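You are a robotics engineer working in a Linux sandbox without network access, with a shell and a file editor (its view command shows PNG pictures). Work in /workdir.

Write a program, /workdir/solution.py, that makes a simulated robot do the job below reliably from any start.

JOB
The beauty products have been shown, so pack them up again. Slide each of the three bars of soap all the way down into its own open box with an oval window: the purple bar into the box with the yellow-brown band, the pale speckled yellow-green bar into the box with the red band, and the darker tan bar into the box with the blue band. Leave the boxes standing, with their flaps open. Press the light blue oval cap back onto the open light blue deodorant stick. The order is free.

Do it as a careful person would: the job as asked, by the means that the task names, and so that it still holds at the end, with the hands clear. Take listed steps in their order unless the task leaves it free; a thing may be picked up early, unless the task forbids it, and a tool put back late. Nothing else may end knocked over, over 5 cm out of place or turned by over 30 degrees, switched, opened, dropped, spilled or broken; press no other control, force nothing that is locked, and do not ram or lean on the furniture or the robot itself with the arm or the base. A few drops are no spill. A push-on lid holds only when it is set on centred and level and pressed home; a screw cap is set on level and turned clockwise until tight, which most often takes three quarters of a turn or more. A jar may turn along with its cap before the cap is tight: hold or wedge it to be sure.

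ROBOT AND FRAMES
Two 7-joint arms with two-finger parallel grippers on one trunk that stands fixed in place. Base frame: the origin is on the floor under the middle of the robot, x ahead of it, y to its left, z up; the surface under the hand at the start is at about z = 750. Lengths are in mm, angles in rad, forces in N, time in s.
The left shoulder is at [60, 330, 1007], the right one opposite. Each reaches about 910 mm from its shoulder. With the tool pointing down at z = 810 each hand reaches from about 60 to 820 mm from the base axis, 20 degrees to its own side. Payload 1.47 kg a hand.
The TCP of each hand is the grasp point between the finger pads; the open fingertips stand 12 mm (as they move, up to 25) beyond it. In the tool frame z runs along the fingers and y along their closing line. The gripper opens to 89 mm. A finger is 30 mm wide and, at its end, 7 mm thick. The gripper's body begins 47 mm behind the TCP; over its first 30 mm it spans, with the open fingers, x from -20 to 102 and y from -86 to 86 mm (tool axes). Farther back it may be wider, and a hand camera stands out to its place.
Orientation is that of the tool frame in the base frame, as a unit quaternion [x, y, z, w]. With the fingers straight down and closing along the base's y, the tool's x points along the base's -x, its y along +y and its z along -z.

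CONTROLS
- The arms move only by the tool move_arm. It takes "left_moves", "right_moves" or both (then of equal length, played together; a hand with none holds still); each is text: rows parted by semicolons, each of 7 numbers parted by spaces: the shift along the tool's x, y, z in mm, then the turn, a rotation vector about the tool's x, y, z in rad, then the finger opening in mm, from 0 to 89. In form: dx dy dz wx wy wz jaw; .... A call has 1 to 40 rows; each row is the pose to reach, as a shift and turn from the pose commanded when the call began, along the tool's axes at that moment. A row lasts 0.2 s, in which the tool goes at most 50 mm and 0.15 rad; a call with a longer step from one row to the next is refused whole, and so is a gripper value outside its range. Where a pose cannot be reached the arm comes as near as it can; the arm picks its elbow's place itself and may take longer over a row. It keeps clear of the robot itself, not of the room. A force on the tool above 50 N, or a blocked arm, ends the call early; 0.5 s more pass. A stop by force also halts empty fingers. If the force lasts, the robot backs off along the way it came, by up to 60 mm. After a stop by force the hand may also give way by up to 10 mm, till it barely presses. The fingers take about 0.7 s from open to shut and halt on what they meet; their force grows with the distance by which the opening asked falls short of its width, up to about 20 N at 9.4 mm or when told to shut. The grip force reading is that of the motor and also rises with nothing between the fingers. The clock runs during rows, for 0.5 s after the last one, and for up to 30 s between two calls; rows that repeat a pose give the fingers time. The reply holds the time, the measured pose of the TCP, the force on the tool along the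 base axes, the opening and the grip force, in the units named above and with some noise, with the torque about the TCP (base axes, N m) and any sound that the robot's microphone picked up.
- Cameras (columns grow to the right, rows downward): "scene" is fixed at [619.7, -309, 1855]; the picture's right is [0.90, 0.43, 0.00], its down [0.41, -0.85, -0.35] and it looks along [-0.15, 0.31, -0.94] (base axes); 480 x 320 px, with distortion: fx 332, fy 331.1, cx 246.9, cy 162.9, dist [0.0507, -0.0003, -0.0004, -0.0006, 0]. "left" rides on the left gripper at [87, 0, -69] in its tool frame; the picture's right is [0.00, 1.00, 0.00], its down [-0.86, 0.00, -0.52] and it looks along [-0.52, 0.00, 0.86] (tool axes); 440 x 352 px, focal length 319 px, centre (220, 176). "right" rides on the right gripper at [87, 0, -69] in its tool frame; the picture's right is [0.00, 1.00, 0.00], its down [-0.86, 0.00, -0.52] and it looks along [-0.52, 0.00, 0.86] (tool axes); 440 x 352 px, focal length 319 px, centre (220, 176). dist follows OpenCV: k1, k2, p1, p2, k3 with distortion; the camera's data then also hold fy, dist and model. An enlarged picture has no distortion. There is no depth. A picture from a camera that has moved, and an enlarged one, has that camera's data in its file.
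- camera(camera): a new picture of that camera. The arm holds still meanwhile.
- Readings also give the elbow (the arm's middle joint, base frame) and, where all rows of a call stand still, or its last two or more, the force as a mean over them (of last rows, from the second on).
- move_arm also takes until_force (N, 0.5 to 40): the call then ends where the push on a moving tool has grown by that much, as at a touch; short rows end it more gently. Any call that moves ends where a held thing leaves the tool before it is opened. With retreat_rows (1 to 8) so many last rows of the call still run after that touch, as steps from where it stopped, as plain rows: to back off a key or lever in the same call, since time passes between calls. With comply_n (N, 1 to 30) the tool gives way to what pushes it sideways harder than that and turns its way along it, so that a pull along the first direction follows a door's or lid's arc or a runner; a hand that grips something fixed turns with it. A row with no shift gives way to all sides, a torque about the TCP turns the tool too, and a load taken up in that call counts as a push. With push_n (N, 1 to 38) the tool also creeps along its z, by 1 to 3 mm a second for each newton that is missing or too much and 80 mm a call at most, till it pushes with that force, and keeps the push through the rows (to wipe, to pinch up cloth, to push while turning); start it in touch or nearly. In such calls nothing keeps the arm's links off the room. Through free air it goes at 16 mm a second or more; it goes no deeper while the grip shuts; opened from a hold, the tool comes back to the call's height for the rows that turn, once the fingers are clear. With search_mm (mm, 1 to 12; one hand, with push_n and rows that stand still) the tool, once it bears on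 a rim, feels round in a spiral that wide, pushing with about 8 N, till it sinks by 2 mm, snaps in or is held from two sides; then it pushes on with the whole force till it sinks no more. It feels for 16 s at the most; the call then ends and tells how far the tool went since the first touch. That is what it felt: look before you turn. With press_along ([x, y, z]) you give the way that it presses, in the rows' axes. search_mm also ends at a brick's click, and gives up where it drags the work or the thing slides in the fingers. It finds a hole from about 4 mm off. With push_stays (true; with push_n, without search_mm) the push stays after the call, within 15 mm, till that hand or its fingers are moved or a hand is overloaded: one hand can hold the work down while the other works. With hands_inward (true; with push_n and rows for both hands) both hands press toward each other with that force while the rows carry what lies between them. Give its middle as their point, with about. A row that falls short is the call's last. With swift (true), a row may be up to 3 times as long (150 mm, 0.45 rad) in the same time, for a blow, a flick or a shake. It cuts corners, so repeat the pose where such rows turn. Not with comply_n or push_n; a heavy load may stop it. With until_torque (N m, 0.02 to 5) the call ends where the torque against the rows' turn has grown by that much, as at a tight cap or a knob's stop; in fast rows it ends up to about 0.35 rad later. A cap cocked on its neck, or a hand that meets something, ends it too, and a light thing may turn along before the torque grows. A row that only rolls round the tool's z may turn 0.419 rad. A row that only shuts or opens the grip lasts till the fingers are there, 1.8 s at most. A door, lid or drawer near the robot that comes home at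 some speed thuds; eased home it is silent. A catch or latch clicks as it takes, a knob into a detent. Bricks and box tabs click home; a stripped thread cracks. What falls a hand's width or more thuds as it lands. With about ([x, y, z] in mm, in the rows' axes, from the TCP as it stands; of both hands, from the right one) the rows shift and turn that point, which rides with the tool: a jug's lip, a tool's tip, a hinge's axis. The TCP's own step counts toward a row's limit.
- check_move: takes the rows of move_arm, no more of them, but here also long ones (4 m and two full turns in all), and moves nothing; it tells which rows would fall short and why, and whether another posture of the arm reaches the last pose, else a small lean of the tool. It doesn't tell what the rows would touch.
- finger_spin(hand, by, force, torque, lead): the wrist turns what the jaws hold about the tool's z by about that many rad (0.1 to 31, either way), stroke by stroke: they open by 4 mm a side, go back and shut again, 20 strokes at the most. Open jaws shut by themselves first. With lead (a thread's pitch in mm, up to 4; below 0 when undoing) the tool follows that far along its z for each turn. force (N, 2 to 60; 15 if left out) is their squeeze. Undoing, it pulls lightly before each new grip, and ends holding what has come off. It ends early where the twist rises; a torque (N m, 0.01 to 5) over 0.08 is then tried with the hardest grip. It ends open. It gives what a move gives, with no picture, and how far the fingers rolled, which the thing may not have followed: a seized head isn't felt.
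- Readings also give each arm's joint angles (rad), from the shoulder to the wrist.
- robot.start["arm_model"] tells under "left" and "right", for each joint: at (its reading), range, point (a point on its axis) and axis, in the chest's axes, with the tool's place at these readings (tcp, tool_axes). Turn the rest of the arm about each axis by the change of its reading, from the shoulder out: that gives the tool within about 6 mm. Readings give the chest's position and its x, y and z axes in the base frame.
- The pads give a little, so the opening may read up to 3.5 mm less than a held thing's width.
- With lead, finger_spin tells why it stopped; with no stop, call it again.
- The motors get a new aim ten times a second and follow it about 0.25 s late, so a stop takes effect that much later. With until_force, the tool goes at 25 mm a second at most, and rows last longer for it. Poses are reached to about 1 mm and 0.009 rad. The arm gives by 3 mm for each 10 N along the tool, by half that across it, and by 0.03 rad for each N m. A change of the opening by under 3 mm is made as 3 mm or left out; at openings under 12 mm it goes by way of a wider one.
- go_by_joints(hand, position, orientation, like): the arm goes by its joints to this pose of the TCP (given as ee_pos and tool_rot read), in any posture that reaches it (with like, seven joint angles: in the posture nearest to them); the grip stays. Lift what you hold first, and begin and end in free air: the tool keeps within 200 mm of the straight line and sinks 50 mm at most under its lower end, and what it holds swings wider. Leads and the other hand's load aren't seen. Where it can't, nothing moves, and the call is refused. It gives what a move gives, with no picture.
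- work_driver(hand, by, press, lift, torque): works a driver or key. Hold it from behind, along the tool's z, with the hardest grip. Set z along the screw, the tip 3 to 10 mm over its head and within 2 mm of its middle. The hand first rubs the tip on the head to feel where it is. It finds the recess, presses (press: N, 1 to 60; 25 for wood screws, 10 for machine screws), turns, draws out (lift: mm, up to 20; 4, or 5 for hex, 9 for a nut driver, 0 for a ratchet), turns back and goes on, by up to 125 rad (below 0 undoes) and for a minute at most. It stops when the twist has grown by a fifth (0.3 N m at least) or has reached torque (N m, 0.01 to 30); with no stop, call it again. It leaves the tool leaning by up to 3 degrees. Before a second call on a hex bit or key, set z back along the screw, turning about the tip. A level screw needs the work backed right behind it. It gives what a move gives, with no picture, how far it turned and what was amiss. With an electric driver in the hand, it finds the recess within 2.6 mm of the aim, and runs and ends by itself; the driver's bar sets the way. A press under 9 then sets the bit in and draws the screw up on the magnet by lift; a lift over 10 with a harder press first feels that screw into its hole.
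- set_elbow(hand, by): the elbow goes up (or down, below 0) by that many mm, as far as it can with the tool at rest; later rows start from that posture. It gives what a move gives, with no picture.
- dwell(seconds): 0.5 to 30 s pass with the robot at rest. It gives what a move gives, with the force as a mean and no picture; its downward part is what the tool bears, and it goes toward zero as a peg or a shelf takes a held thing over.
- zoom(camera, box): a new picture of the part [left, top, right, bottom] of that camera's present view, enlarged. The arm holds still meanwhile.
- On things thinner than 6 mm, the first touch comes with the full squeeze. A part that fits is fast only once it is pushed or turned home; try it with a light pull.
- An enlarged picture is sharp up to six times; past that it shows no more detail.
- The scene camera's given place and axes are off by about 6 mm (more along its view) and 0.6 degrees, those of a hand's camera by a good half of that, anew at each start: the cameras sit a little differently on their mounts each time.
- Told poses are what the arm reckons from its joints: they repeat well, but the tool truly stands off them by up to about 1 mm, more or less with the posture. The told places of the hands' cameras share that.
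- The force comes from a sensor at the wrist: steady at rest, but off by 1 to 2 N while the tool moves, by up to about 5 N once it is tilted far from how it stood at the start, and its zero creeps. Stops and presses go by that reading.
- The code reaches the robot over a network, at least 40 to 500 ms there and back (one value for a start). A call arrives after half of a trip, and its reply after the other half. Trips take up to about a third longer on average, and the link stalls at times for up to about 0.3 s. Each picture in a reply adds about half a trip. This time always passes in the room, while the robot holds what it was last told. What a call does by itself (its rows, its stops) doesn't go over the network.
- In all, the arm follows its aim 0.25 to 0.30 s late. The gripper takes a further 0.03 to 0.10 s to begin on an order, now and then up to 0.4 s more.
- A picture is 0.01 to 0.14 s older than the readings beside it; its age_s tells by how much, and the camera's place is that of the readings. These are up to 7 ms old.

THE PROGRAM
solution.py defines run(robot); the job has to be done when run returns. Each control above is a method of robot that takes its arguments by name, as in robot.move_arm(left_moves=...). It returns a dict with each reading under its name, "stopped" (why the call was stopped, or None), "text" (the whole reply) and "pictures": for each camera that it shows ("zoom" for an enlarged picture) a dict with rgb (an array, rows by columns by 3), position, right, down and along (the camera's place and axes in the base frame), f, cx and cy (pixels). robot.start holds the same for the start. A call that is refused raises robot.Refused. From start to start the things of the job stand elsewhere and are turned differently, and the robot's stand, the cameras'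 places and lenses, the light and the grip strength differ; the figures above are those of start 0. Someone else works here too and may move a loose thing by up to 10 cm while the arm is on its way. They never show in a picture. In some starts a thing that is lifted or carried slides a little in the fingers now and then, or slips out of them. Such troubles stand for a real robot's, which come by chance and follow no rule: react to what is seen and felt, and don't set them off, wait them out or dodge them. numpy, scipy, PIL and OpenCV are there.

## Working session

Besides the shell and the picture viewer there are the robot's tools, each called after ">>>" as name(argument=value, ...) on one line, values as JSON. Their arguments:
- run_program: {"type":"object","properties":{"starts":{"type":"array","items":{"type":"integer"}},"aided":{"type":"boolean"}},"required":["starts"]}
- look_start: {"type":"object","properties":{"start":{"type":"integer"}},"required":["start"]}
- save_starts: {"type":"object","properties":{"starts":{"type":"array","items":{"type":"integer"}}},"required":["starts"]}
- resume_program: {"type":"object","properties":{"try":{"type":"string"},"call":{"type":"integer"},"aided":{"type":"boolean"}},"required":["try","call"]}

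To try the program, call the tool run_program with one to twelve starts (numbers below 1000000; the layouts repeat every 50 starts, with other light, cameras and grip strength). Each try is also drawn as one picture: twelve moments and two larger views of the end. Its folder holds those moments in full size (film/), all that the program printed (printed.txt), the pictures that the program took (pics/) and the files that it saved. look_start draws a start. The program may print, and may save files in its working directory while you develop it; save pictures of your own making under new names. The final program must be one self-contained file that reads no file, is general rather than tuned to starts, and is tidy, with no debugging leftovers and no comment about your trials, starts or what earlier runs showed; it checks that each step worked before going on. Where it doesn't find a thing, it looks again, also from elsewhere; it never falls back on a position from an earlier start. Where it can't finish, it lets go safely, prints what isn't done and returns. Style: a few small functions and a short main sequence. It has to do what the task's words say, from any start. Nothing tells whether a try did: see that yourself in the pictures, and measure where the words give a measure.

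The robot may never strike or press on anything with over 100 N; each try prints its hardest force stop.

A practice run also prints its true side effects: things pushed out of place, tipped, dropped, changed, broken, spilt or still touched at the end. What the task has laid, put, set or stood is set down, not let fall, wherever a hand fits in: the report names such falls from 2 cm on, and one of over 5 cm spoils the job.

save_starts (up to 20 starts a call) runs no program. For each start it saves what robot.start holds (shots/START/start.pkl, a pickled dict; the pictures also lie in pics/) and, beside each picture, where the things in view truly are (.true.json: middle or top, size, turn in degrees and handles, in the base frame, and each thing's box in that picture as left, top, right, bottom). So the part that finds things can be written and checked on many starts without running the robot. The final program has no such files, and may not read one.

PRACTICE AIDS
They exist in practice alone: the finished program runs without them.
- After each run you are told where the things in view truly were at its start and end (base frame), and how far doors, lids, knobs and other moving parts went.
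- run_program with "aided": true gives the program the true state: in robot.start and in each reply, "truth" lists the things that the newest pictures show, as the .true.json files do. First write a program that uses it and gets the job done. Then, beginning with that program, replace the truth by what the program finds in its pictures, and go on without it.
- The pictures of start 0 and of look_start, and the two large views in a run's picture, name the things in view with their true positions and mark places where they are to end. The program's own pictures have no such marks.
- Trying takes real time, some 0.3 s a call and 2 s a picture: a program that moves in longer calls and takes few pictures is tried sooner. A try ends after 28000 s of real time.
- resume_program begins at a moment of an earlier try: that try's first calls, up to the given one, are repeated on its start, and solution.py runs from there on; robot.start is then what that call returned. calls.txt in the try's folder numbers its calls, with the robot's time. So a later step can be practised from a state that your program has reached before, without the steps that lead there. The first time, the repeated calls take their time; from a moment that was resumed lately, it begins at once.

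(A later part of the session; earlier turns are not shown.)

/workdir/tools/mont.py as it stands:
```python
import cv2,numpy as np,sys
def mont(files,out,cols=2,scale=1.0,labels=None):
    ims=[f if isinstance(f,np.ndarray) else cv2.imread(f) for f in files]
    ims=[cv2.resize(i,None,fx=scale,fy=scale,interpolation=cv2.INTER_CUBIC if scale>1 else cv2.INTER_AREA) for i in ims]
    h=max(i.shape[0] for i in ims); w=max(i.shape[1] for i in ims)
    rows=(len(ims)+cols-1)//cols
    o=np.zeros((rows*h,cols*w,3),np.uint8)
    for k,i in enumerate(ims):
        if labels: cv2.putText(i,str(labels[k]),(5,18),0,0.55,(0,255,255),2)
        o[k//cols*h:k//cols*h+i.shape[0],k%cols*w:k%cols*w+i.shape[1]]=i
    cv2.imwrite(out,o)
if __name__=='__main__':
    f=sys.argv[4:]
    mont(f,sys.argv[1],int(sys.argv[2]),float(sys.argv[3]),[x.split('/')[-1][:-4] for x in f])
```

>>> run_program(starts=[1003,1011,1026,1047,1005,1019], aided=true)

```text
start 1003: the program ran to its end; ended at 1425 s after 664 calls; force stops 0; side effects: mint soap box was pushed out of place; deodorant/cap was dropped, not set down; oatmeal soap was dropped, not set down; picture: runs/021_start1003/film.png
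truly, at the start (base frame, mm): lavender soap middle [499.0, -138.0, 778.0], turned 134.0 degrees; lavender soap box top [724.0, -76.0, 752.0], turned 100.0 degrees; mint soap middle [431.0, -294.0, 778.0], turned -12.0 degrees; mint soap box top [558.0, -38.0, 752.0], turned 151.0 degrees; oatmeal soap middle [362.0, -25.0, 778.0], turned -170.0 degrees; deodorant stick middle [760.0, -174.0, 802.0], turned 164.0 degrees; mint soap box flap middle [543.0, -65.0, 823.0], turned to 160.0 degrees (shut 0.0, open 160.0); deodorant cap middle [570.0, 140.0, 767.0], turned -90.0 degrees; mint soap box middle [558.0, -38.0, 783.0], turned 151.0 degrees; oatmeal soap box flap middle [577.0, -245.0, 823.0], turned to 160.0 degrees (shut 0.0, open 160.0); lavender soap box flap middle [693.0, -81.0, 823.0], turned to 160.0 degrees (shut 0.0, open 160.0); body butter jar lid middle [717.0, 210.0, 808.0], turned -76.0 degrees; body butter jar middle [717.0, 210.0, 780.0], turned -76.0 degrees; oatmeal soap box middle [584.0, -215.0, 783.0], turned 166.0 degrees; lavender soap box middle [724.0, -76.0, 783.0], turned 100.0 degrees; perfume vial middle [621.0, -307.0, 758.0], turned -93.0 degrees
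truly, at the end (base frame, mm): lavender soap middle [724.0, -76.0, 780.0], turned 100.0 degrees; mint soap middle [583.0, -3.0, 780.0], turned -78.0 degrees; oatmeal soap middle [587.0, -214.0, 780.0], turned 167.0 degrees; deodorant stick middle [761.0, -174.0, 802.0], turned 163.0 degrees
truly, parts that move: mint soap box flap turns from 0 (shut) to 160 (open) degrees: 160 at the start, 159.7 to 160 on the way, 159.7 at the end; oatmeal soap box flap turns from 0 (shut) to 160 (open) degrees: 160 at the start, 160 to 160 on the way, 160 at the end; lavender soap box flap turns from 0 (shut) to 160 (open) degrees: 160 at the start, 160 to 160 on the way, 160 at the end; face oil box flap turns from 0 (shut) to 160 (open) degrees: -0 at the start, -0 to -0 on the way, -0 at the end; mirror head turns from 0 (shut) to 35 (open) degrees: 0 at the start, 0 to 0 on the way, 0 at the end; face sponge box flap turns from 0 (shut) to 160 (open) degrees: -0 at the start, -0 to -0 on the way, -0 at the end; yellow cage lid turns from 0 (shut) to 105 (open) degrees: -0 at the start, -0 to -0 on the way, -0 at the end; black cage lid turns from 0 (shut) to 105 (open) degrees: -0 at the start, -0 to -0 on the way, -0 at the end
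129 the tan soap has slipped out of the fingers
191 the cap has slipped out of the fingers
244 the purple soap has slipped out of the fingers
297 the cap stands the other way up
347 the red box is not where it was
351 the speckled soap has slipped out of the fingers
549 the cap has slipped out of the fingers
584 the cap stands the other way up
647 the cap caught on the stick
663 not done: the cap is not home at the stick
ok ok ok ok cpu 306

start 1011: the program ran to its end; ended at 1369 s after 795 calls; force stops 0; side effects: deodorant/cap was dropped, not set down; picture: runs/021_start1011/film.png
truly, at the start (base frame, mm): lavender soap middle [423.0, 78.0, 778.0], turned -121.0 degrees; lavender soap box top [622.0, 56.0, 752.0], turned -82.0 degrees; mint soap middle [305.0, -361.0, 778.0], turned -82.0 degrees; mint soap box top [746.0, 33.0, 752.0], turned -54.0 degrees; oatmeal soap middle [468.0, 188.0, 778.0], turned 135.0 degrees; oatmeal soap box top [520.0, 39.0, 752.0], turned 81.0 degrees; deodorant stick middle [788.0, -50.0, 802.0], turned 12.0 degrees; oatmeal soap box flap middle [489.0, 44.0, 823.0], turned to 160.0 degrees (shut 0.0, open 160.0); deodorant cap middle [570.0, 190.0, 767.0], turned -90.0 degrees; oatmeal soap box middle [520.0, 39.0, 783.0], turned 81.0 degrees; lavender soap box flap middle [653.0, 60.0, 823.0], turned to 160.0 degrees (shut 0.0, open 160.0); lavender soap box middle [622.0, 56.0, 783.0], turned -82.0 degrees; perfume vial middle [621.0, -257.0, 758.0], turned -93.0 degrees; body butter jar lid middle [717.0, 260.0, 808.0], turned -76.0 degrees; perfume sample box flap middle [623.0, -311.0, 759.0], turned to 0.0 degrees (shut 0.0, open 160.0); perfume cap middle [665.0, -259.0, 758.0], turned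 -93.0 degrees
truly, at the end (base frame, mm): lavender soap middle [621.0, 56.0, 780.0], turned 98.0 degrees; mint soap middle [744.0, 32.0, 780.0], turned -53.0 degrees; mint soap box top [745.0, 32.0, 752.0], turned -54.0 degrees; oatmeal soap middle [520.0, 43.0, 780.0], turned -96.0 degrees; deodorant stick middle [788.0, -50.0, 802.0], turned 12.0 degrees
truly, parts that move: oatmeal soap box flap turns from 0 (shut) to 160 (open) degrees: 160 at the start, 151.6 to 160 on the way, 158.9 at the end; lavender soap box flap turns from 0 (shut) to 160 (open) degrees: 160 at the start, 159.9 to 160 on the way, 159.9 at the end; perfume sample box flap turns from 0 (shut) to 160 (open) degrees: 0 at the start, 0 to 0 on the way, 0 at the end; yellow cage lid turns from 0 (shut) to 105 (open) degrees: -0 at the start, -0 to -0 on the way, -0 at the end; mint soap box flap turns from 0 (shut) to 160 (open) degrees: 160 at the start, 160 to 160 on the way, 160 at the end; face oil box flap turns from 0 (shut) to 160 (open) degrees: -0 at the start, -0 to -0 on the way, -0 at the end; mirror head turns from 0 (shut) to 35 (open) degrees: 0 at the start, 0 to 0 on the way, 0 at the end; face sponge box flap turns from 0 (shut) to 160 (open) degrees: -0 at the start, -0 to -0 on the way, -0 at the end
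107 the tan soap has slipped out of the fingers
164 the purple soap has slipped out of the fingers
235 the tan soap caught on the blue box
243 the tan soap caught on the blue box
251 the tan soap caught on the blue box
252 the tan soap would not go to the blue box in this grip
309 the cap has slipped out of the fingers
348 the cap stands the other way up
362 the cap has slipped out of the fingers
401 the cap stands the other way up
413 the cap has slipped out of the fingers
490 the cap has slipped out of the fingers
558 the purple soap has slipped out of the fingers
609 the purple soap has slipped out of the fingers
727 the speckled soap has slipped out of the fingers
792 not done: the cap is not home at the stick
792 not done: the speckled soap is not home at the red box
ok ok ok BAD[407.0, -60.0, 767.0] cpu 340

start 1026: the program ran to its end; ended at 823 s after 525 calls; force stops 0; side effects: deodorant/cap was dropped, not set down; picture: runs/021_start1026/film.png
truly, at the start (base frame, mm): lavender soap middle [455.0, 51.0, 778.0], turned -41.0 degrees; mint soap middle [477.0, -247.0, 778.0], turned 44.0 degrees; mint soap box top [615.0, -62.0, 752.0], turned -90.0 degrees; oatmeal soap middle [327.0, 155.0, 778.0], turned -138.0 degrees; deodorant stick middle [672.0, 209.0, 802.0], turned 92.0 degrees; body butter jar lid middle [717.0, 310.0, 808.0], turned -76.0 degrees; deodorant cap middle [570.0, 240.0, 767.0], turned -90.0 degrees; mint soap box flap middle [646.0, -62.0, 823.0], turned to 160.0 degrees (shut 0.0, open 160.0); body butter jar middle [717.0, 310.0, 780.0], turned -76.0 degrees; mint soap box middle [615.0, -62.0, 783.0], turned -90.0 degrees; perfume vial middle [621.0, -207.0, 758.0], turned -93.0 degrees;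 perfume sample box flap middle [623.0, -261.0, 759.0], turned to 0.0 degrees (shut 0.0, open 160.0); foundation cap middle [837.0, 289.0, 820.0], turned -81.0 degrees; perfume cap middle [665.0, -209.0, 758.0], turned -93.0 degrees; oatmeal soap box flap middle [694.0, 72.0, 823.0], turned to 160.0 degrees (shut 0.0, open 160.0); lavender soap box flap middle [716.0, -37.0, 823.0], turned to 160.0 degrees (shut 0.0, open 160.0)
truly, at the end (base frame, mm): lavender soap middle [748.0, -28.0, 780.0], turned -74.0 degrees; mint soap middle [614.0, -61.0, 780.0], turned 90.0 degrees; mint soap box top [613.0, -60.0, 752.0], turned -90.0 degrees; oatmeal soap middle [711.0, 99.0, 780.0], turned -30.0 degrees; oatmeal soap box top [711.0, 98.0, 752.0], turned 150.0 degrees; deodorant stick middle [672.0, 208.0, 802.0], turned 92.0 degrees
truly, parts that move: mint soap box flap turns from 0 (shut) to 160 (open) degrees: 160 at the start, 160 to 160 on the way, 160 at the end; perfume sample box flap turns from 0 (shut) to 160 (open) degrees: 0 at the start, 0 to 0 on the way, 0 at the end; oatmeal soap box flap turns from 0 (shut) to 160 (open) degrees: 160 at the start, 160 to 160 on the way, 160 at the end; lavender soap box flap turns from 0 (shut) to 160 (open) degrees: 160 at the start, 160 to 160 on the way, 160 at the end; face oil box flap turns from 0 (shut) to 160 (open) degrees: -0 at the start, -0 to -0 on the way, -0 at the end; face sponge box flap turns from 0 (shut) to 160 (open) degrees: -0 at the start, -0 to -0 on the way, -0 at the end; black cage lid turns from 0 (shut) to 105 (open) degrees: -0 at the start, -0 to -0 on the way, -0 at the end; yellow cage lid turns from 0 (shut) to 105 (open) degrees: -0 at the start, -0 to -0 on the way, -0 at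 the end
106 the speckled soap has slipped out of the fingers
211 the cap caught on the stick
219 the cap caught on the stick
227 the cap caught on the stick
228 the cap would not go to the stick in this grip
233 the cap has slipped out of the fingers
280 the purple soap has slipped out of the fingers
371 the tan soap has slipped out of the fingers
457 the cap has slipped out of the fingers
ok ok ok ok cpu 129

start 1047: the program ran to its end; ended at 644 s after 403 calls; force stops 0; side effects: none; picture: runs/021_start1047/film.png
truly, at the start (base frame, mm): lavender soap middle [379.0, -110.0, 778.0], turned 125.0 degrees; lavender soap box top [706.0, -9.0, 752.0], turned 154.0 degrees; mint soap middle [294.0, -380.0, 778.0], turned -175.0 degrees; mint soap box top [581.0, -94.0, 752.0], turned 159.0 degrees; oatmeal soap middle [282.0, -25.0, 778.0], turned -144.0 degrees; oatmeal soap box top [689.0, -138.0, 752.0], turned -60.0 degrees; deodorant stick middle [820.0, 216.0, 802.0], turned 123.0 degrees; mint soap box flap middle [570.0, -123.0, 823.0], turned to 160.0 degrees (shut 0.0, open 160.0); perfume vial middle [521.0, -257.0, 758.0], turned -93.0 degrees; mint soap box middle [581.0, -94.0, 783.0], turned 159.0 degrees; perfume sample box flap middle [523.0, -311.0, 759.0], turned to 0.0 degrees (shut 0.0, open 160.0); perfume cap middle [565.0, -259.0, 758.0], turned -93.0 degrees; citrus perfume spray head middle [568.0, -259.0, 758.0], slid to -0.0 (shut 0.0, open 2.0); face sponge box flap middle [685.0, -247.0, 854.0], turned to -0.0 degrees (shut 0.0, open 160.0); deodorant cap middle [470.0, 190.0, 767.0], turned -90.0 degrees; perfume sample box middle [563.0, -313.0, 759.0], turned 87.0 degrees
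truly, at the end (base frame, mm): lavender soap middle [707.0, -9.0, 780.0], turned 154.0 degrees; mint soap middle [582.0, -94.0, 780.0], turned 159.0 degrees; oatmeal soap middle [688.0, -138.0, 780.0], turned 119.0 degrees; deodorant stick middle [821.0, 216.0, 802.0], turned 123.0 degrees; silk hydrangea bunch middle [682.0, -519.0, 876.0], turned -90.0 degrees; black cage lid middle [575.0, -550.0, 844.0], turned to -0.0 degrees (shut 0.0, open 105.0); yellow cage lid middle [545.0, -448.0, 835.0], turned to -0.0 degrees (shut 0.0, open 105.0)
truly, parts that move: mint soap box flap turns from 0 (shut) to 160 (open) degrees: 160 at the start, 160 to 160 on the way, 160 at the end; perfume sample box flap turns from 0 (shut) to 160 (open) degrees: 0 at the start, 0 to 0 on the way, 0 at the end; citrus perfume spray head slides from 0 (shut) to 2 (open) mm: -0 at the start, -0 to -0 on the way, -0 at the end; face sponge box flap turns from 0 (shut) to 160 (open) degrees: -0 at the start, -0 to -0 on the way, -0 at the end; yellow cage lid turns from 0 (shut) to 105 (open) degrees: -0 at the start, -0 to -0 on the way, -0 at the end; black cage lid turns from 0 (shut) to 105 (open) degrees: -0 at the start, -0 to -0 on the way, -0 at the end; lavender soap box flap turns from 0 (shut) to 160 (open) degrees: 160 at the start, 160 to 160 on the way, 160 at the end; face oil box flap turns from 0 (shut) to 160 (open) degrees: -0 at the start, -0 to -0 on the way, -0 at the end
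108 the purple soap has slipped out of the fingers
207 the tan soap has slipped out of the fingers
268 the cap caught on the stick
336 the speckled soap has slipped out of the fingers
ok ok ok ok cpu 109

start 1005: the program ran to its end; ended at 1748 s after 1070 calls; force stops 0; side effects: lavender soap box tipped; mint soap box tipped; lavender soap box was pushed out of place; mint soap box was pushed out of place; deodorant/cap was dropped, not set down; picture: runs/021_start1005/film.png
truly, at the start (base frame, mm): lavender soap middle [292.0, 174.0, 778.0], turned 124.0 degrees; lavender soap box top [448.0, 72.0, 752.0], turned 48.0 degrees; mint soap middle [389.0, -370.0, 778.0], turned 163.0 degrees; mint soap box top [668.0, 122.0, 752.0], turned -44.0 degrees; oatmeal soap middle [401.0, 228.0, 778.0], turned -26.0 degrees; oatmeal soap box top [540.0, -127.0, 752.0], turned 166.0 degrees; deodorant stick middle [909.0, 237.0, 802.0], turned 8.0 degrees; deodorant cap middle [470.0, 240.0, 767.0], turned -90.0 degrees; lavender soap box flap middle [425.0, 93.0, 823.0], turned to 160.0 degrees (shut 0.0, open 160.0); body butter jar lid middle [617.0, 310.0, 808.0], turned -76.0 degrees; body butter jar middle [617.0, 310.0, 780.0], turned -76.0 degrees; lavender soap box middle [448.0, 72.0, 783.0], turned 48.0 degrees; oatmeal soap box flap middle [532.0, -157.0, 823.0], turned to 160.0 degrees (shut 0.0, open 160.0); mint soap box flap middle [689.0, 144.0, 823.0], turned to 160.0 degrees (shut 0.0, open 160.0); foundation cap middle [737.0, 289.0, 820.0], turned -82.0 degrees; mint soap box middle [668.0, 122.0, 783.0], turned -44.0 degrees
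truly, at the end (base frame, mm): lavender soap middle [409.0, -61.0, 778.0], turned -135.0 degrees; lavender soap box top [447.0, 78.0, 766.0], turned 52.0 degrees; mint soap middle [654.0, 110.0, 775.0], turned -45.0 degrees; mint soap box top [680.0, 135.0, 762.0], turned -45.0 degrees; oatmeal soap middle [540.0, -127.0, 780.0], turned -14.0 degrees; deodorant stick middle [908.0, 236.0, 802.0], turned 7.0 degrees; black cage lid middle [575.0, -500.0, 844.0], turned to -0.0 degrees (shut 0.0, open 105.0); silk hydrangea bunch middle [682.0, -469.0, 876.0], turned -90.0 degrees
truly, parts that move: lavender soap box flap turns from 0 (shut) to 160 (open) degrees: 160 at the start, 157.2 to 160 on the way, 157.2 at the end; oatmeal soap box flap turns from 0 (shut) to 160 (open) degrees: 160 at the start, 160 to 160 on the way, 160 at the end; mint soap box flap turns from 0 (shut) to 160 (open) degrees: 160 at the start, 160 to 160 on the way, 160 at the end; black cage lid turns from 0 (shut) to 105 (open) degrees: -0 at the start, -0 to -0 on the way, -0 at the end; face oil box flap turns from 0 (shut) to 160 (open) degrees: -0 at the start, -0 to -0 on the way, -0 at the end; face sponge box flap turns from 0 (shut) to 160 (open) degrees: -0 at the start, -0 to -0 on the way, -0 at the end; yellow cage lid turns from 0 (shut) to 105 (open) degrees: -0 at the start, -0 to -0 on the way, -0 at the end; yellow cage hook turns from 0 (shut) to 80 (open) degrees: -0 at the start, -0 to -0 on the way, -0 at the end
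109 the purple soap has slipped out of the fingers
176 the tan soap has slipped out of the fingers
244 the tan soap has slipped out of the fingers
346 the speckled soap has slipped out of the fingers
448 the cap has slipped out of the fingers
558 the purple soap has slipped out of the fingers
711 the yellow-brown box is not where it was
831 the cap has slipped out of the fingers
1069 not done: the purple soap is not home at the yellow-brown box
1069 not done: the speckled soap is not home at the red box
BAD[409.0, -61.0, 778.0] BAD[654.0, 110.0, 775.0] ok ok cpu 367

start 1019: the program ran to its end; ended at 1859 s after 997 calls; force stops 0; side effects: deodorant/cap was dropped, not set down; picture: runs/021_start1019/film.png
truly, at the start (base frame, mm): lavender soap middle [225.0, -42.0, 778.0], turned -5.0 degrees; lavender soap box top [438.0, -49.0, 752.0], turned -129.0 degrees; mint soap middle [248.0, -117.0, 778.0], turned -33.0 degrees; mint soap box top [670.0, -80.0, 752.0], turned -67.0 degrees; oatmeal soap middle [364.0, 221.0, 778.0], turned -82.0 degrees; oatmeal soap box top [514.0, 67.0, 752.0], turned -156.0 degrees; deodorant stick middle [647.0, 97.0, 802.0], turned 139.0 degrees; lavender soap box flap middle [462.0, -68.0, 823.0], turned to 160.0 degrees (shut 0.0, open 160.0); lavender soap box middle [438.0, -49.0, 783.0], turned -129.0 degrees; deodorant cap middle [470.0, 190.0, 767.0], turned -90.0 degrees; body butter jar lid middle [617.0, 260.0, 808.0], turned -76.0 degrees; oatmeal soap box flap middle [527.0, 39.0, 823.0], turned to 160.0 degrees (shut 0.0, open 160.0); body butter jar middle [617.0, 260.0, 780.0], turned -76.0 degrees; perfume vial middle [521.0, -257.0, 758.0], turned -93.0 degrees; oatmeal soap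 box middle [514.0, 67.0, 783.0], turned -156.0 degrees; perfume cap middle [565.0, -259.0, 758.0], turned -93.0 degrees
truly, at the end (base frame, mm): lavender soap middle [439.0, -51.0, 780.0], turned 50.0 degrees; lavender soap box top [437.0, -50.0, 752.0], turned -130.0 degrees; mint soap middle [669.0, -81.0, 780.0], turned -67.0 degrees; mint soap box top [669.0, -82.0, 752.0], turned -67.0 degrees; oatmeal soap middle [514.0, 65.0, 780.0], turned -158.0 degrees; oatmeal soap box top [514.0, 65.0, 752.0], turned -158.0 degrees; deodorant stick middle [647.0, 96.0, 802.0], turned 139.0 degrees; silk hydrangea bunch middle [683.0, -518.0, 876.0], turned -90.0 degrees; black cage lid middle [575.0, -550.0, 844.0], turned to -0.0 degrees (shut 0.0, open 105.0); yellow cage lid middle [545.0, -448.0, 835.0], turned to -0.0 degrees (shut 0.0, open 105.0)
truly, parts that move: lavender soap box flap turns from 0 (shut) to 160 (open) degrees: 160 at the start, 160 to 160 on the way, 160 at the end; oatmeal soap box flap turns from 0 (shut) to 160 (open) degrees: 160 at the start, 160 to 160 on the way, 160 at the end; yellow cage lid turns from 0 (shut) to 105 (open) degrees: -0 at the start, -0 to -0 on the way, -0 at the end; black cage lid turns from 0 (shut) to 105 (open) degrees: -0 at the start, -0 to -0 on the way, -0 at the end; mint soap box flap turns from 0 (shut) to 160 (open) degrees: 160 at the start, 159.5 to 160 on the way, 159.5 at the end; face oil box flap turns from 0 (shut) to 160 (open) degrees: -0 at the start, -0 to -0 on the way, -0 at the end; mirror head turns from 0 (shut) to 35 (open) degrees: 0 at the start, 0 to 0 on the way, 0 at the end; face sponge box flap turns from 0 (shut) to 160 (open) degrees: -0 at the start, -0 to -0 on the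 way, -0 at the end
151 the purple soap has slipped out of the fingers
217 the tan soap has slipped out of the fingers
314 the speckled soap has slipped out of the fingers
469 the cap is not where it was
621 the tan soap is not where it was
715 the cap has slipped out of the fingers
826 the cap has slipped out of the fingers
862 the cap stands the other way up
928 the cap caught on the stick
936 the cap caught on the stick
944 the cap caught on the stick
945 the cap would not go to the stick in this grip
972 the cap caught on the stick
980 the cap caught on the stick
996 not done: the cap is not home at the stick
ok ok ok ok cpu 249
```

```bash
cd /workdir && python tools/summ.py 021 | cut -c1-200
```

```text
021_start1003 t1424 ferr 2.3 .17/.96 -.17/.97 .0/.71 .49/.86 .01/1.0 .25/1.01 -.05/1.0 .24/1.01 -.0/1.01 -.05/1.0 .24/1.01 -.01/1.01 -.04/1.0 .17/.98 -.11/.96 .58/.87  low 0.44@52 0.04@56 0.43@60 
 112 tan:rT0(0.0+0.0) DROP !129 
 177 cap:rT15(0.1+0.1) DROP !191 
 228 pur:rT15(0.2+0.6) DROP !244 
 293 cap:rT30(0.1+0.1) !297 
 297 pur:rE15(0.6+0.3) e[-0.3 -0.6 1. ] in-1 p[-0.] 
 327 spe:rE0(0.4+1.2) locate0.05@342 locate0.19@346 !347 DROP !351 
 425 spe:lT0(0.0+0.1) e[-0.2 1.8 -2.6] in3 p[0.] 
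 458 tan:l_E-32b>456,-156(0.9+0.0) 
 478 tan:rT15(0.0+0.0) e[0. -1.2 0.9] in-1 p[-0.4] 
 511 cap:l_T0>408,-12(0.3+0.3) 
 533 cap:l_E-32>456,-156(0.5+0.0) DROP !549 
 581 cap:rT15(0.5+0.6) !584 
 584 cap:r_E-32>408,-12(0.7+0.1) 
 604 cap:r_E-32>408,-12(0.5+0.1) held0.74@615 
 626 cap:rT15(0.1+0.1) e[-0.2 -0.1 0.6] in19 !647 e[0.7 0.3 0. ] in-1 psnap !663
021_start1005 t1748 ferr 12.5 .16/.98 .53/.87 -.14/.93 .28/1.0 .03/1.01 -.06/1.0 .01/1.01 -.06/1.0 .22/.99 .02/1.01 -.05/.99 .22/1.0 .02/1.0 -.06/1.0 .22/.99 .22/.99 -.03/.68 .22/1.0 .21/1.0 -.17/.95 
 93 pur:rT15(0.1+0.0) DROP !109 
 161 tan:lT0(0.5+0.0) DROP !176 
 230 tan:rT0(0.6+0.0) !244 
 298 tan:lT15(0.0+0.0) slid@310 e[0.8 0.5 0.4] in-0 p[-0.7] 
 326 spe:rE30(0.8+0.4) held0.78@338 DROP !346 
 431 cap:rT15>600,-12(0.1+0.0) DROP !448 
 545 pur:r_E55>360,-60(2.0+0.5) held0.78@557 !558 
 646 pur:r_E45>360,-108(2.8+0.6) held0.78@658 slid@665 
 669 pur:r_E-32>408,-60(0.4+0.1) 
 690 pur:lE0(0.3+2.4) slid@709 locate0.27@710 !711 WRONG(speckled soap vs mint soap [2.4 3.7 -12.5] dyaw -0.1 tilt 59) 
 799 cap:lT0>600,-12(1.0+0.5) 
 816 cap:lT45(0.2+0.5) DROP !831 
 884 cap:r_T45>360,-252(0.2+0.5) held0.78@900 
 904 cap:r_E-45b>600,-12(0.9+0.1) held0.70@914 slid@921 
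 925 cap:lT45(0.8+0.9) e[1.6 0.8 -1.1] in0 psnap p[-0.8] !1069 !1069
021_start1011 t1369 ferr 1.7 .16/.95 -.18/.95 .54/.9 .28/1.0 .02/1.01 -.05/.99 -.05/1.01 .22/1.0 -.06/.99 .27/1.0 -.05/1.01 -.06/.99 .26/1.01 -.06/.99 .3/1.0 -.05/.99  low 
 94 tan:lT0(0.0+0.1) DROP !107 
 153 pur:rT30(0.2+0.3) !164 
 214 tan:lE0(0.9+0.3) e[0.7 -0.2 -0.1] in30 !235 held0.63@238 held0.71@241 e[1. -1.3 -2.4] in30 !243 slid@246 e[-0.2 0.4 -1. ] in33 !251 !252 
 260 tan:rT0(0.0+0.1) locate0.80@279 slid@281 check0.53@282 e[-1.5 0.6 1.1] in-0 p[0.3] 
 294 cap:rT30(0.2+0.1) DROP !309 
 345 cap:rT45(0.2+0.2) !348 
 348 cap:r_T0>456,-156(0.1+0.1) DROP !362 
 398 cap:rT30(0.6+0.6) !401 
 401 cap:r_E-32>408,-60(0.9+0.2) ref@412 !413 
 449 cap:r_T0>408,-60(0.0+0.0) 
 471 cap:l_E-32>504,-156(0.5+0.0) held0.68@485 !490 
 521 cap:r_E-32>408,-60(1.1+0.2) held0.75@530 slid@536 
 540 pur:l_E-32>504,180(0.4+0.1) DROP !558 
 599 pur:r_E-32>600,-108(0.8+0.0) !609 
 654 pur:r_E-32>600,-108(1.3+0.0) ref@668 
 675 pur:lT15(0.0+0.1) slid@694 e[-0.1 -1.2 -0.3] in1 p[-0.7] 
 710 spe:rE0b>552,-108(9.6+0.3) DROP !727 
 761 spe:lT30(0.1+0.1) e[1.7 -0.5 -1. ] in1 !792 !792
021_start1019 t1858 ferr 399.9 -.17/.9 .16/.95 .53/.76 .01/1.0 -.03/1.01 -.02/.71 -.03/.76 -.03/.8 .01/1.01 -.03/1.0 .24/1.0 .28/1.01 -.04/1.0 -.03/.8 -.1/.57 -.02/1.0 .29/1.01 .02/.62 -.02/.68  low 0
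 134 pur:rT0(0.0+0.0) DROP !151 
 203 tan:rT0(0.0+0.0) DROP !217 WRONG(tan soap vs deodorant cap [232.3 399.9 11.1] dyaw 89.8 tilt 0) 
 300 spe:rT0(0.1+0.2) DROP !314 
 402 spe:rE0(0.3+0.3) held0.51@410 e[0.8 0.9 0.6] in-0 p[-0.2] 
 432 pur:rT15(2.7+0.0) e[0.6 0.1 0.1] in-1 p[-0.3] 
 461 cap:lT0b(8.7+0.5) locate0.65@468 !469 WRONG(tan soap vs deodorant cap [224.6 396.4 11.1] dyaw 89.9 tilt 0) 
 616 tan:lT0(3.0+0.6) locate0.36@620 !621 
 698 cap:lT30b(8.7+0.6) locate0.79@704 held0.71@709 DROP !715 
 755 tan:l_E45>360,132(0.7+0.1) slid@771 
 775 tan:rT0(0.0+0.0) e[-0.1 0.5 0.4] in-0 p[-0.5] 
 808 cap:l_E-32>408,132(4.0+0.6) check0.56@817 DROP !826 
 859 cap:lT0(0.0+0.0) !862 
 862 cap:r_E-32>408,132(0.7+0.0) 
 885 cap:l_E-32>312,-12(0.6+0.1) check0.51@895 held0.69@898 held0.78@904 slid@904 
 908 cap:lT0(0.0+0.0) e[0.5 1.9 -0.4] in21 !928 e[0. 2.2 -0.6] in21 !936 e[0.1 2.2 -0.5] in21 !944 !945 
 954 cap:lT15(0.0+0.0) e[-0.2 1.1 -0.6] in22 !972 held0.78@978 e[0.1 1. -0.5] in21 !980 held0.79@986 e[1.4 0.3 -0.6] in0 psnap !996
021_start1026 t817 ferr 8.7 .15/.99 .58/.94 -.21/.98 .3/1.01 .03/1.0 -.05/1.0 .28/1.01 -.04/.99 .02/1.0 .27/1.01 .03/1.0  low WRONG(red box vs mint soap box [-2.8 8.7 0.6] dyaw 3.1 tilt 0) 
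 90 spe:rT0(0.0+0.1) DROP !106 
 160 spe:rT15(0.1+0.2) slid@178 e[0.5 -0.9 0.4] in-1 p[-0.7] 
 191 cap:lT0(0.1+0.2) held0.77@206 slid@209 e[0.1 1.7 -1.4] in21 !211 e[0.4 1.9 -1.4] in21 !219 e[0.6 2.8 -1.4] in21 !227 !228 DROP !233 
 267 pur:lT30(0.1+0.4) DROP !280 
 319 pur:rE15(0.3+1.0) e[-1.4 -0.3 0.4] in-0 p[-1.] 
 353 tan:lT15(1.6+0.5) DROP !371 
 406 tan:rE30(0.4+0.5) slid@422 e[0. -0.7 0.4] in1 p[-0.1] 
 444 cap:lT0(2.1+0.7) DROP !457 
 492 cap:lT15(0.1+0.2) e[0.3 0.5 -0.7] in0 psnap p[0.2]
021_start1047 t636 ferr 1.6 .16/.99 -.2/.95 .52/.94 .23/1.01 -.05/1.01 -.05/1.0 .25/1.01 .02/1.01 -.05/1.0  low 
 93 pur:lT15(0.0+0.1) DROP !108 
 158 pur:lT30(0.1+0.1) e[-0.5 -0.3 -0.8] in0 p[-0.2] 
 189 tan:rT0(0.0+0.8) DROP !207 
 247 cap:lE30(0.4+0.7) held0.76@266 slid@266 e[-0.8 0.4 -0.5] in22 !268 slid@274 e[-0.5 -0.2 -0.5] in1 psnap p[-0.1] 
 288 tan:lT30(0.2+1.0) e[-0.5 1. -0.2] in1 p[-0.1] 
 319 spe:rE0(2.2+0.4) DROP !336 
 369 spe:rT0(0.0+0.1) e[-0.2 0. 0.3] in-1 p[-0.3]
```

```bash
cd /workdir
a=runs/021_start1011; b=runs/021_start1005; for r in "$a 408 413" "$a 485 490" "$a 606 609" "$b 555 558" "$a 160 164" "$b 240 244"; do set -- $r; awk -v a=$2 -v b=$3 '$1>=a && $1<=b && $3!="zoom"' $1/log.txt | sed 's/{[^}]*}//g; s/stopped.*left the tool.*/LEFT/' | cut -c1-135; echo; done; grep -a refused $a/dbg.txt | cut -c1-150
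python tools/mont.py view/m.png 4 0.8 $a/d231_locate.jpg $a/d234_check.jpg $a/d238_held.jpg $a/d242_check.jpg $a/d40[4-9]_held.jpg $a/d41[0-2]_held.jpg $a/d48[0-4]_check.jpg $a/d485_held.jpg $a/d60[0-9]_check.jpg $a/d60[0-9]_held.jpg $b/d55[0-9]_check.jpg $b/d557_held.jpg $a/d536_held.jpg
```

```text
408 685.6 move_arm  [[555.4, -115.6, 784.7], [-0.6, 0.6, 0.5], 78.8, [-0.075, 0.494, 0.361, 2.068, 0.714, 0.592, 1.21]]  
409 687.4 move_arm  [[555.5, -115.6, 784.9], [-0.6, 0.6, 0.5], 56.8, [-0.075, 0.492, 0.361, 2.068, 0.714, 0.592, 1.21]]  
411 689.1 move_arm  [[555.5, -114.5, 828.0], [-0.5, 0.9, 0.2], 56.8, [-0.072, 0.393, 0.349, 2.068, 0.686, 0.679, 1.278]]  
412 690.3 move_arm  [[555.6, -114.8, 920.1], [-0.9, 0.8, 0.4], 56.8, [-0.077, 0.22, 0.326, 2.014, 0.628, 0.881, 1.412]]  
413 695.0 move_arm  [[474.8, -94.8, 915.5], [-0.7, 0.9, 0.6], 0.0, [0.859, 0.232, -0.731, 2.117, 1.038, 1.295, 2.78]] LEFT

486 835.5 move_arm  [[407.9, -71.3, 823.8], [0.0, -0.1, 0.0], 56.8, [1.101, 0.759, -0.166, 1.381, -0.188, 1.484, -0.532]]  
487 836.7 move_arm  [[408.1, -70.6, 917.5], [-0.5, 0.0, 0.4], 56.8, [1.1, 0.665, -0.161, 1.264, -0.206, 1.688, -0.576]]  
488 838.1 go_by_joints  [[435.6, -95.9, 927.2], [-0.5, -0.2, -0.5], 56.8, [0.752, 0.386, 0.122, 1.649, -0.068, 1.141, -0.394]]  
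489 839.7 go_by_joints  [[463.8, -119.8, 925.6], [-0.2, 0.1, -0.1], 56.8, [1.143, 0.243, -0.321, 2.056, 0.428, 0.408, -0.548]]  
490 841.0 go_by_joints  [[485.3, -118.3, 915.5], [0.0, 0.1, -0.1], 0.0, [1.021, 0.274, -0.194, 2.093, 0.483, 0.222, -0.546]] LEFT

606 1060.3 move_arm  [[455.3, 160.6, 774.0], [0.8, 0.4, -0.2], 88.8, [1.285, 1.047, -0.387, 1.112, -0.173, 1.283, -1.037]]  
607 1061.9 move_arm  [[455.4, 160.7, 775.3], [0.3, -0.3, 2.2], 81.2, [1.285, 1.047, -0.387, 1.108, -0.173, 1.286, -1.038]]  
609 1063.9 move_arm  [[455.7, 160.6, 817.9], [0.8, 0.1, -0.6], 0.0, [1.283, 0.979, -0.386, 1.101, -0.187, 1.351, -1.07]] LEFT

555 900.0 move_arm  [[305.7, 73.3, 779.0], [-0.2, 0.3, 0.3], 78.5, [2.96, -1.065, -2.114, 2.71, 0.052, -0.93, -1.117]]  
556 901.7 move_arm  [[305.3, 73.3, 779.2], [-0.4, 0.1, -0.4], 55.9, [2.962, -1.063, -2.114, 2.71, 0.052, -0.932, -1.119]]  
558 903.6 move_arm  [[304.6, 73.3, 822.3], [-0.3, 0.1, -0.3], 0.0, [2.887, -0.908, -1.965, 2.768, 0.159, -0.864, -1.052]] LEFT

160 245.1 move_arm  [[424.7, 80.1, 810.7], [-0.4, 0.7, 1.0], 46.8, [0.862, 0.349, 0.086, 2.262, 1.042, 0.023, -1.131]]  
161 246.1 move_arm  [[424.7, 80.2, 810.9], [-0.9, 1.1, 1.4], 24.8, [0.864, 0.347, 0.084, 2.262, 1.042, 0.024, -1.129]]  
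163 248.0 move_arm  [[424.4, 78.7, 854.3], [-0.6, 0.4, -0.2], 24.8, [1.018, 0.225, -0.112, 2.313, 0.778, 0.12, -0.866]]  
164 249.3 move_arm  [[424.9, 79.1, 946.0], [-0.8, 0.4, 1.1], 0.0, [1.122, 0.017, -0.284, 2.292, 0.314, 0.333, -0.461]] LEFT

240 388.5 move_arm  [[502.1, 29.9, 806.0], [0.2, 0.2, 0.0], 46.3, [0.679, 0.529, 0.003, 1.805, -0.002, 0.81, 0.953]]  
241 389.6 move_arm  [[502.2, 29.8, 806.2], [0.3, -0.3, 0.0], 24.7, [0.679, 0.529, 0.003, 1.805, -0.002, 0.81, 0.953]]  
243 391.3 move_arm  [[502.0, 29.8, 850.2], [0.0, -0.1, -1.5], 24.7, [0.679, 0.457, 0.005, 1.777, -0.002, 0.909, 0.953]]  
244 393.1 move_arm  [[552.7, -69.5, 941.4], [0.0, 0.0, -0.2], 0.0, [0.525, 0.314, -0.045, 1.714, 0.017, 1.117, 0.716]] LEFT

412 t690 cpu184 refused [408.   -78.1  911.22] it found no way there; nothing moved
668 t1161 cpu313 refused [ 591.37 -116.63  919.7 ] it found no way there; nothing moved[ WARN:0@0.016] global loadsave.cpp:275 findDecoder imread_('runs/021_start1011/d40[4-9]_held.jpg'): can't open/read file: check file path/integrity
Traceback (most recent call last):
  File "/workdir/tools/mont.py", line 14, in <module>
    mont(f,sys.argv[1],int(sys.argv[2]),float(sys.argv[3]),[x.split('/')[-1][:-4] for x in f])
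    ~~~~^^^^^^^^^^^^^^^^^^^^^^^^^^^^^^^^^^^^^^^^^^^^^^^^^^^^^^^^^^^^^^^^^^^^^^^^^^^^^^^^^^^^^^
  File "/workdir/tools/mont.py", line 4, in mont
    ims=[cv2.resize(i,None,fx=scale,fy=scale,interpolation=cv2.INTER_CUBIC if scale>1 else cv2.INTER_AREA) for i in ims]
         ~~~~~~~~~~^^^^^^^^^^^^^^^^^^^^^^^^^^^^^^^^^^^^^^^^^^^^^^^^^^^^^^^^^^^^^^^^^^^^^^^^^^^^^^^^^^^^^^^
cv2.error: OpenCV(4.12.0) /io/opencv/modules/imgproc/src/resize.cpp:4208: error: (-215:Assertion failed) !ssize.empty() in function 'resize'
```

View /workdir/view/m.png

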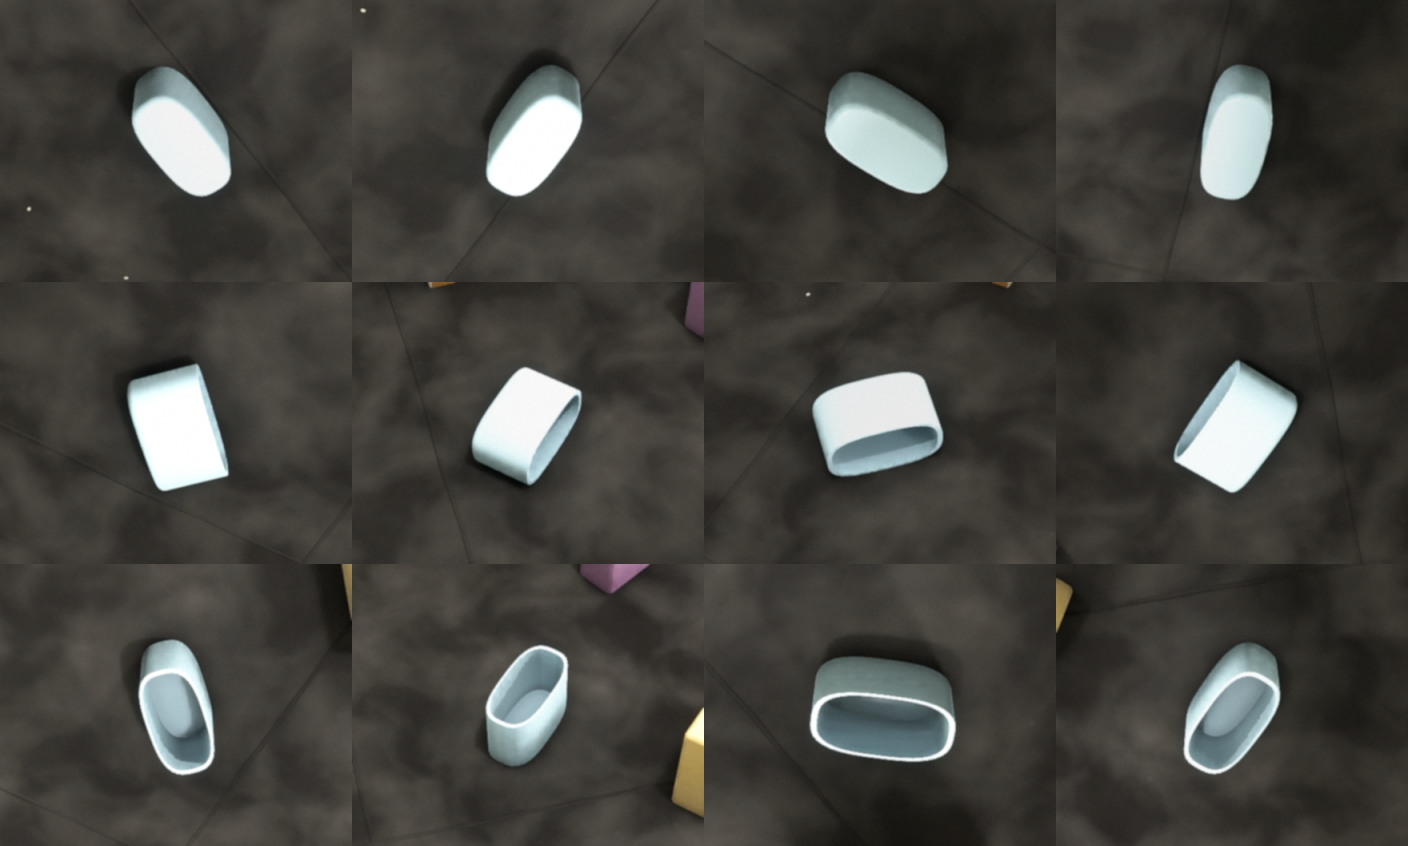

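```bash
cd /workdir && sed -i 's/f=sys.argv\[4:\]/f=[x for x in sys.argv[4:] if __import__("os").path.exists(x)]/' tools/mont.py && tail -3 tools/mont.py; a=runs/021_start1011; c=runs/021_start1019; e=runs/021_start1003
python tools/mont.py view/m.png 4 0.8 $a/d23[0-2]_locate.jpg $a/d23[3-4]_check.jpg $a/d238_held.jpg $a/d242_check.jpg $c/d468_locate.jpg $c/d704_locate.jpg $c/d709_held.jpg $c/d817_check.jpg $c/d92[5-7]_check.jpg $e/d64[3-6]_check.jpg $e/d342_locate.jpg $c/film/*11* && grep -a "^3[2-9][0-9] \|^[45][0-9][0-9] " $c/dbg.txt | grep inspect | awk '{print $1,$8,$(NF-9),$(NF-8),$(NF-7),$(NF-6),$(NF-5),$(NF-4),$NF}' | tr '\n' ';' | cut -c1-1500
```

```text
if __name__=='__main__':
    f=[x for x in sys.argv[4:] if __import__("os").path.exists(x)]
    mont(f,sys.argv[1],int(sys.argv[2]),float(sys.argv[3]),[x.split('/')[-1][:-4] for x in f])
344 1.00 vs mint soap [-4.6 -0.4 -9.4] 0;347 0.99 mint soap [ 3.1 -2.6 -7.5] 0;350 1.01 vs lavender soap [0.5 0.5 0.3] 0;353 1.00 vs lavender soap [0.8 0.6 0.4] 0;359 0.77 vs oatmeal soap [-0.2 0.5 -0.1] 41;362 0.48 oatmeal soap [ -7.4 -1.3 -31.2] 41;366 0.77 vs deodorant stick [249.3 485.9 -77.5] 0;370 0.37 vs deodorant stick [241.2 496.6 -63.4] 0;375 0.69 mint soap box [-107.2 -223.6 -27.9] 0;378 0.66 mint soap box [-108.1 -219.8 -27.9] 0;384 0.59 vs deodorant stick [209.3 486.4 -22.3] 0;389 0.00 mint soap box [32.7 13.7 7.5] 0;394 0.04 mint soap box [39. 34.3 -6.4] 0;397 0.57 vs deodorant stick [146.7 13.7 -27.8] 0;402 0.04 soap box [ 8.3 -41.6 -4.8] 0;498 0.82 vs deodorant cap [220.8 380.6 72.6] 0;502 0.74 deodorant cap [241.1 393.3 -6. ] 0;508 0.56 soap box [ -89.5 -249.3 19.9] 0;511 0.16 lavender soap [ 27. -14.3 8.7] 0;516 0.75 vs deodorant cap [239.8 391.6 8.6] 0;520 0.81 vs deodorant cap [226.4 412. 74.6] 0;524 0.08 mint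 soap box [25.4 -3.8 7.4] 0;529 0.04 lavender soap [ 13.2 -34.6 13.3] 0;531 0.68 mint soap box [-106.4 -228.5 -27.2] 0;534 0.66 mint soap box [-106.9 -218. -27.7] 0;540 0.80 vs deodorant cap [250.2 386.4 40.2] 0;544 0.70 vs deodorant cap [243.5 398.5 9.1] 0;550 0.54 soap box [ 252.8 -351. -16.1] 0;553 0.62 mint soap box [-107.8 -396.2 16.6] 0;556 0.60 mint soap box [-100.9 -371.8 -8.5] 0;558 0.12 soap [ 1.1 -49.8 -13. ] 0;563 0.68 vs deodorant cap [-2.5 1.7 -5.1] 0;566 0.99 deodorant cap [ 0.9 -2.9 -5.5] 0;572 0.13 soap [ 31.6 -11.2 -15. ] 0;575 0.73 
```

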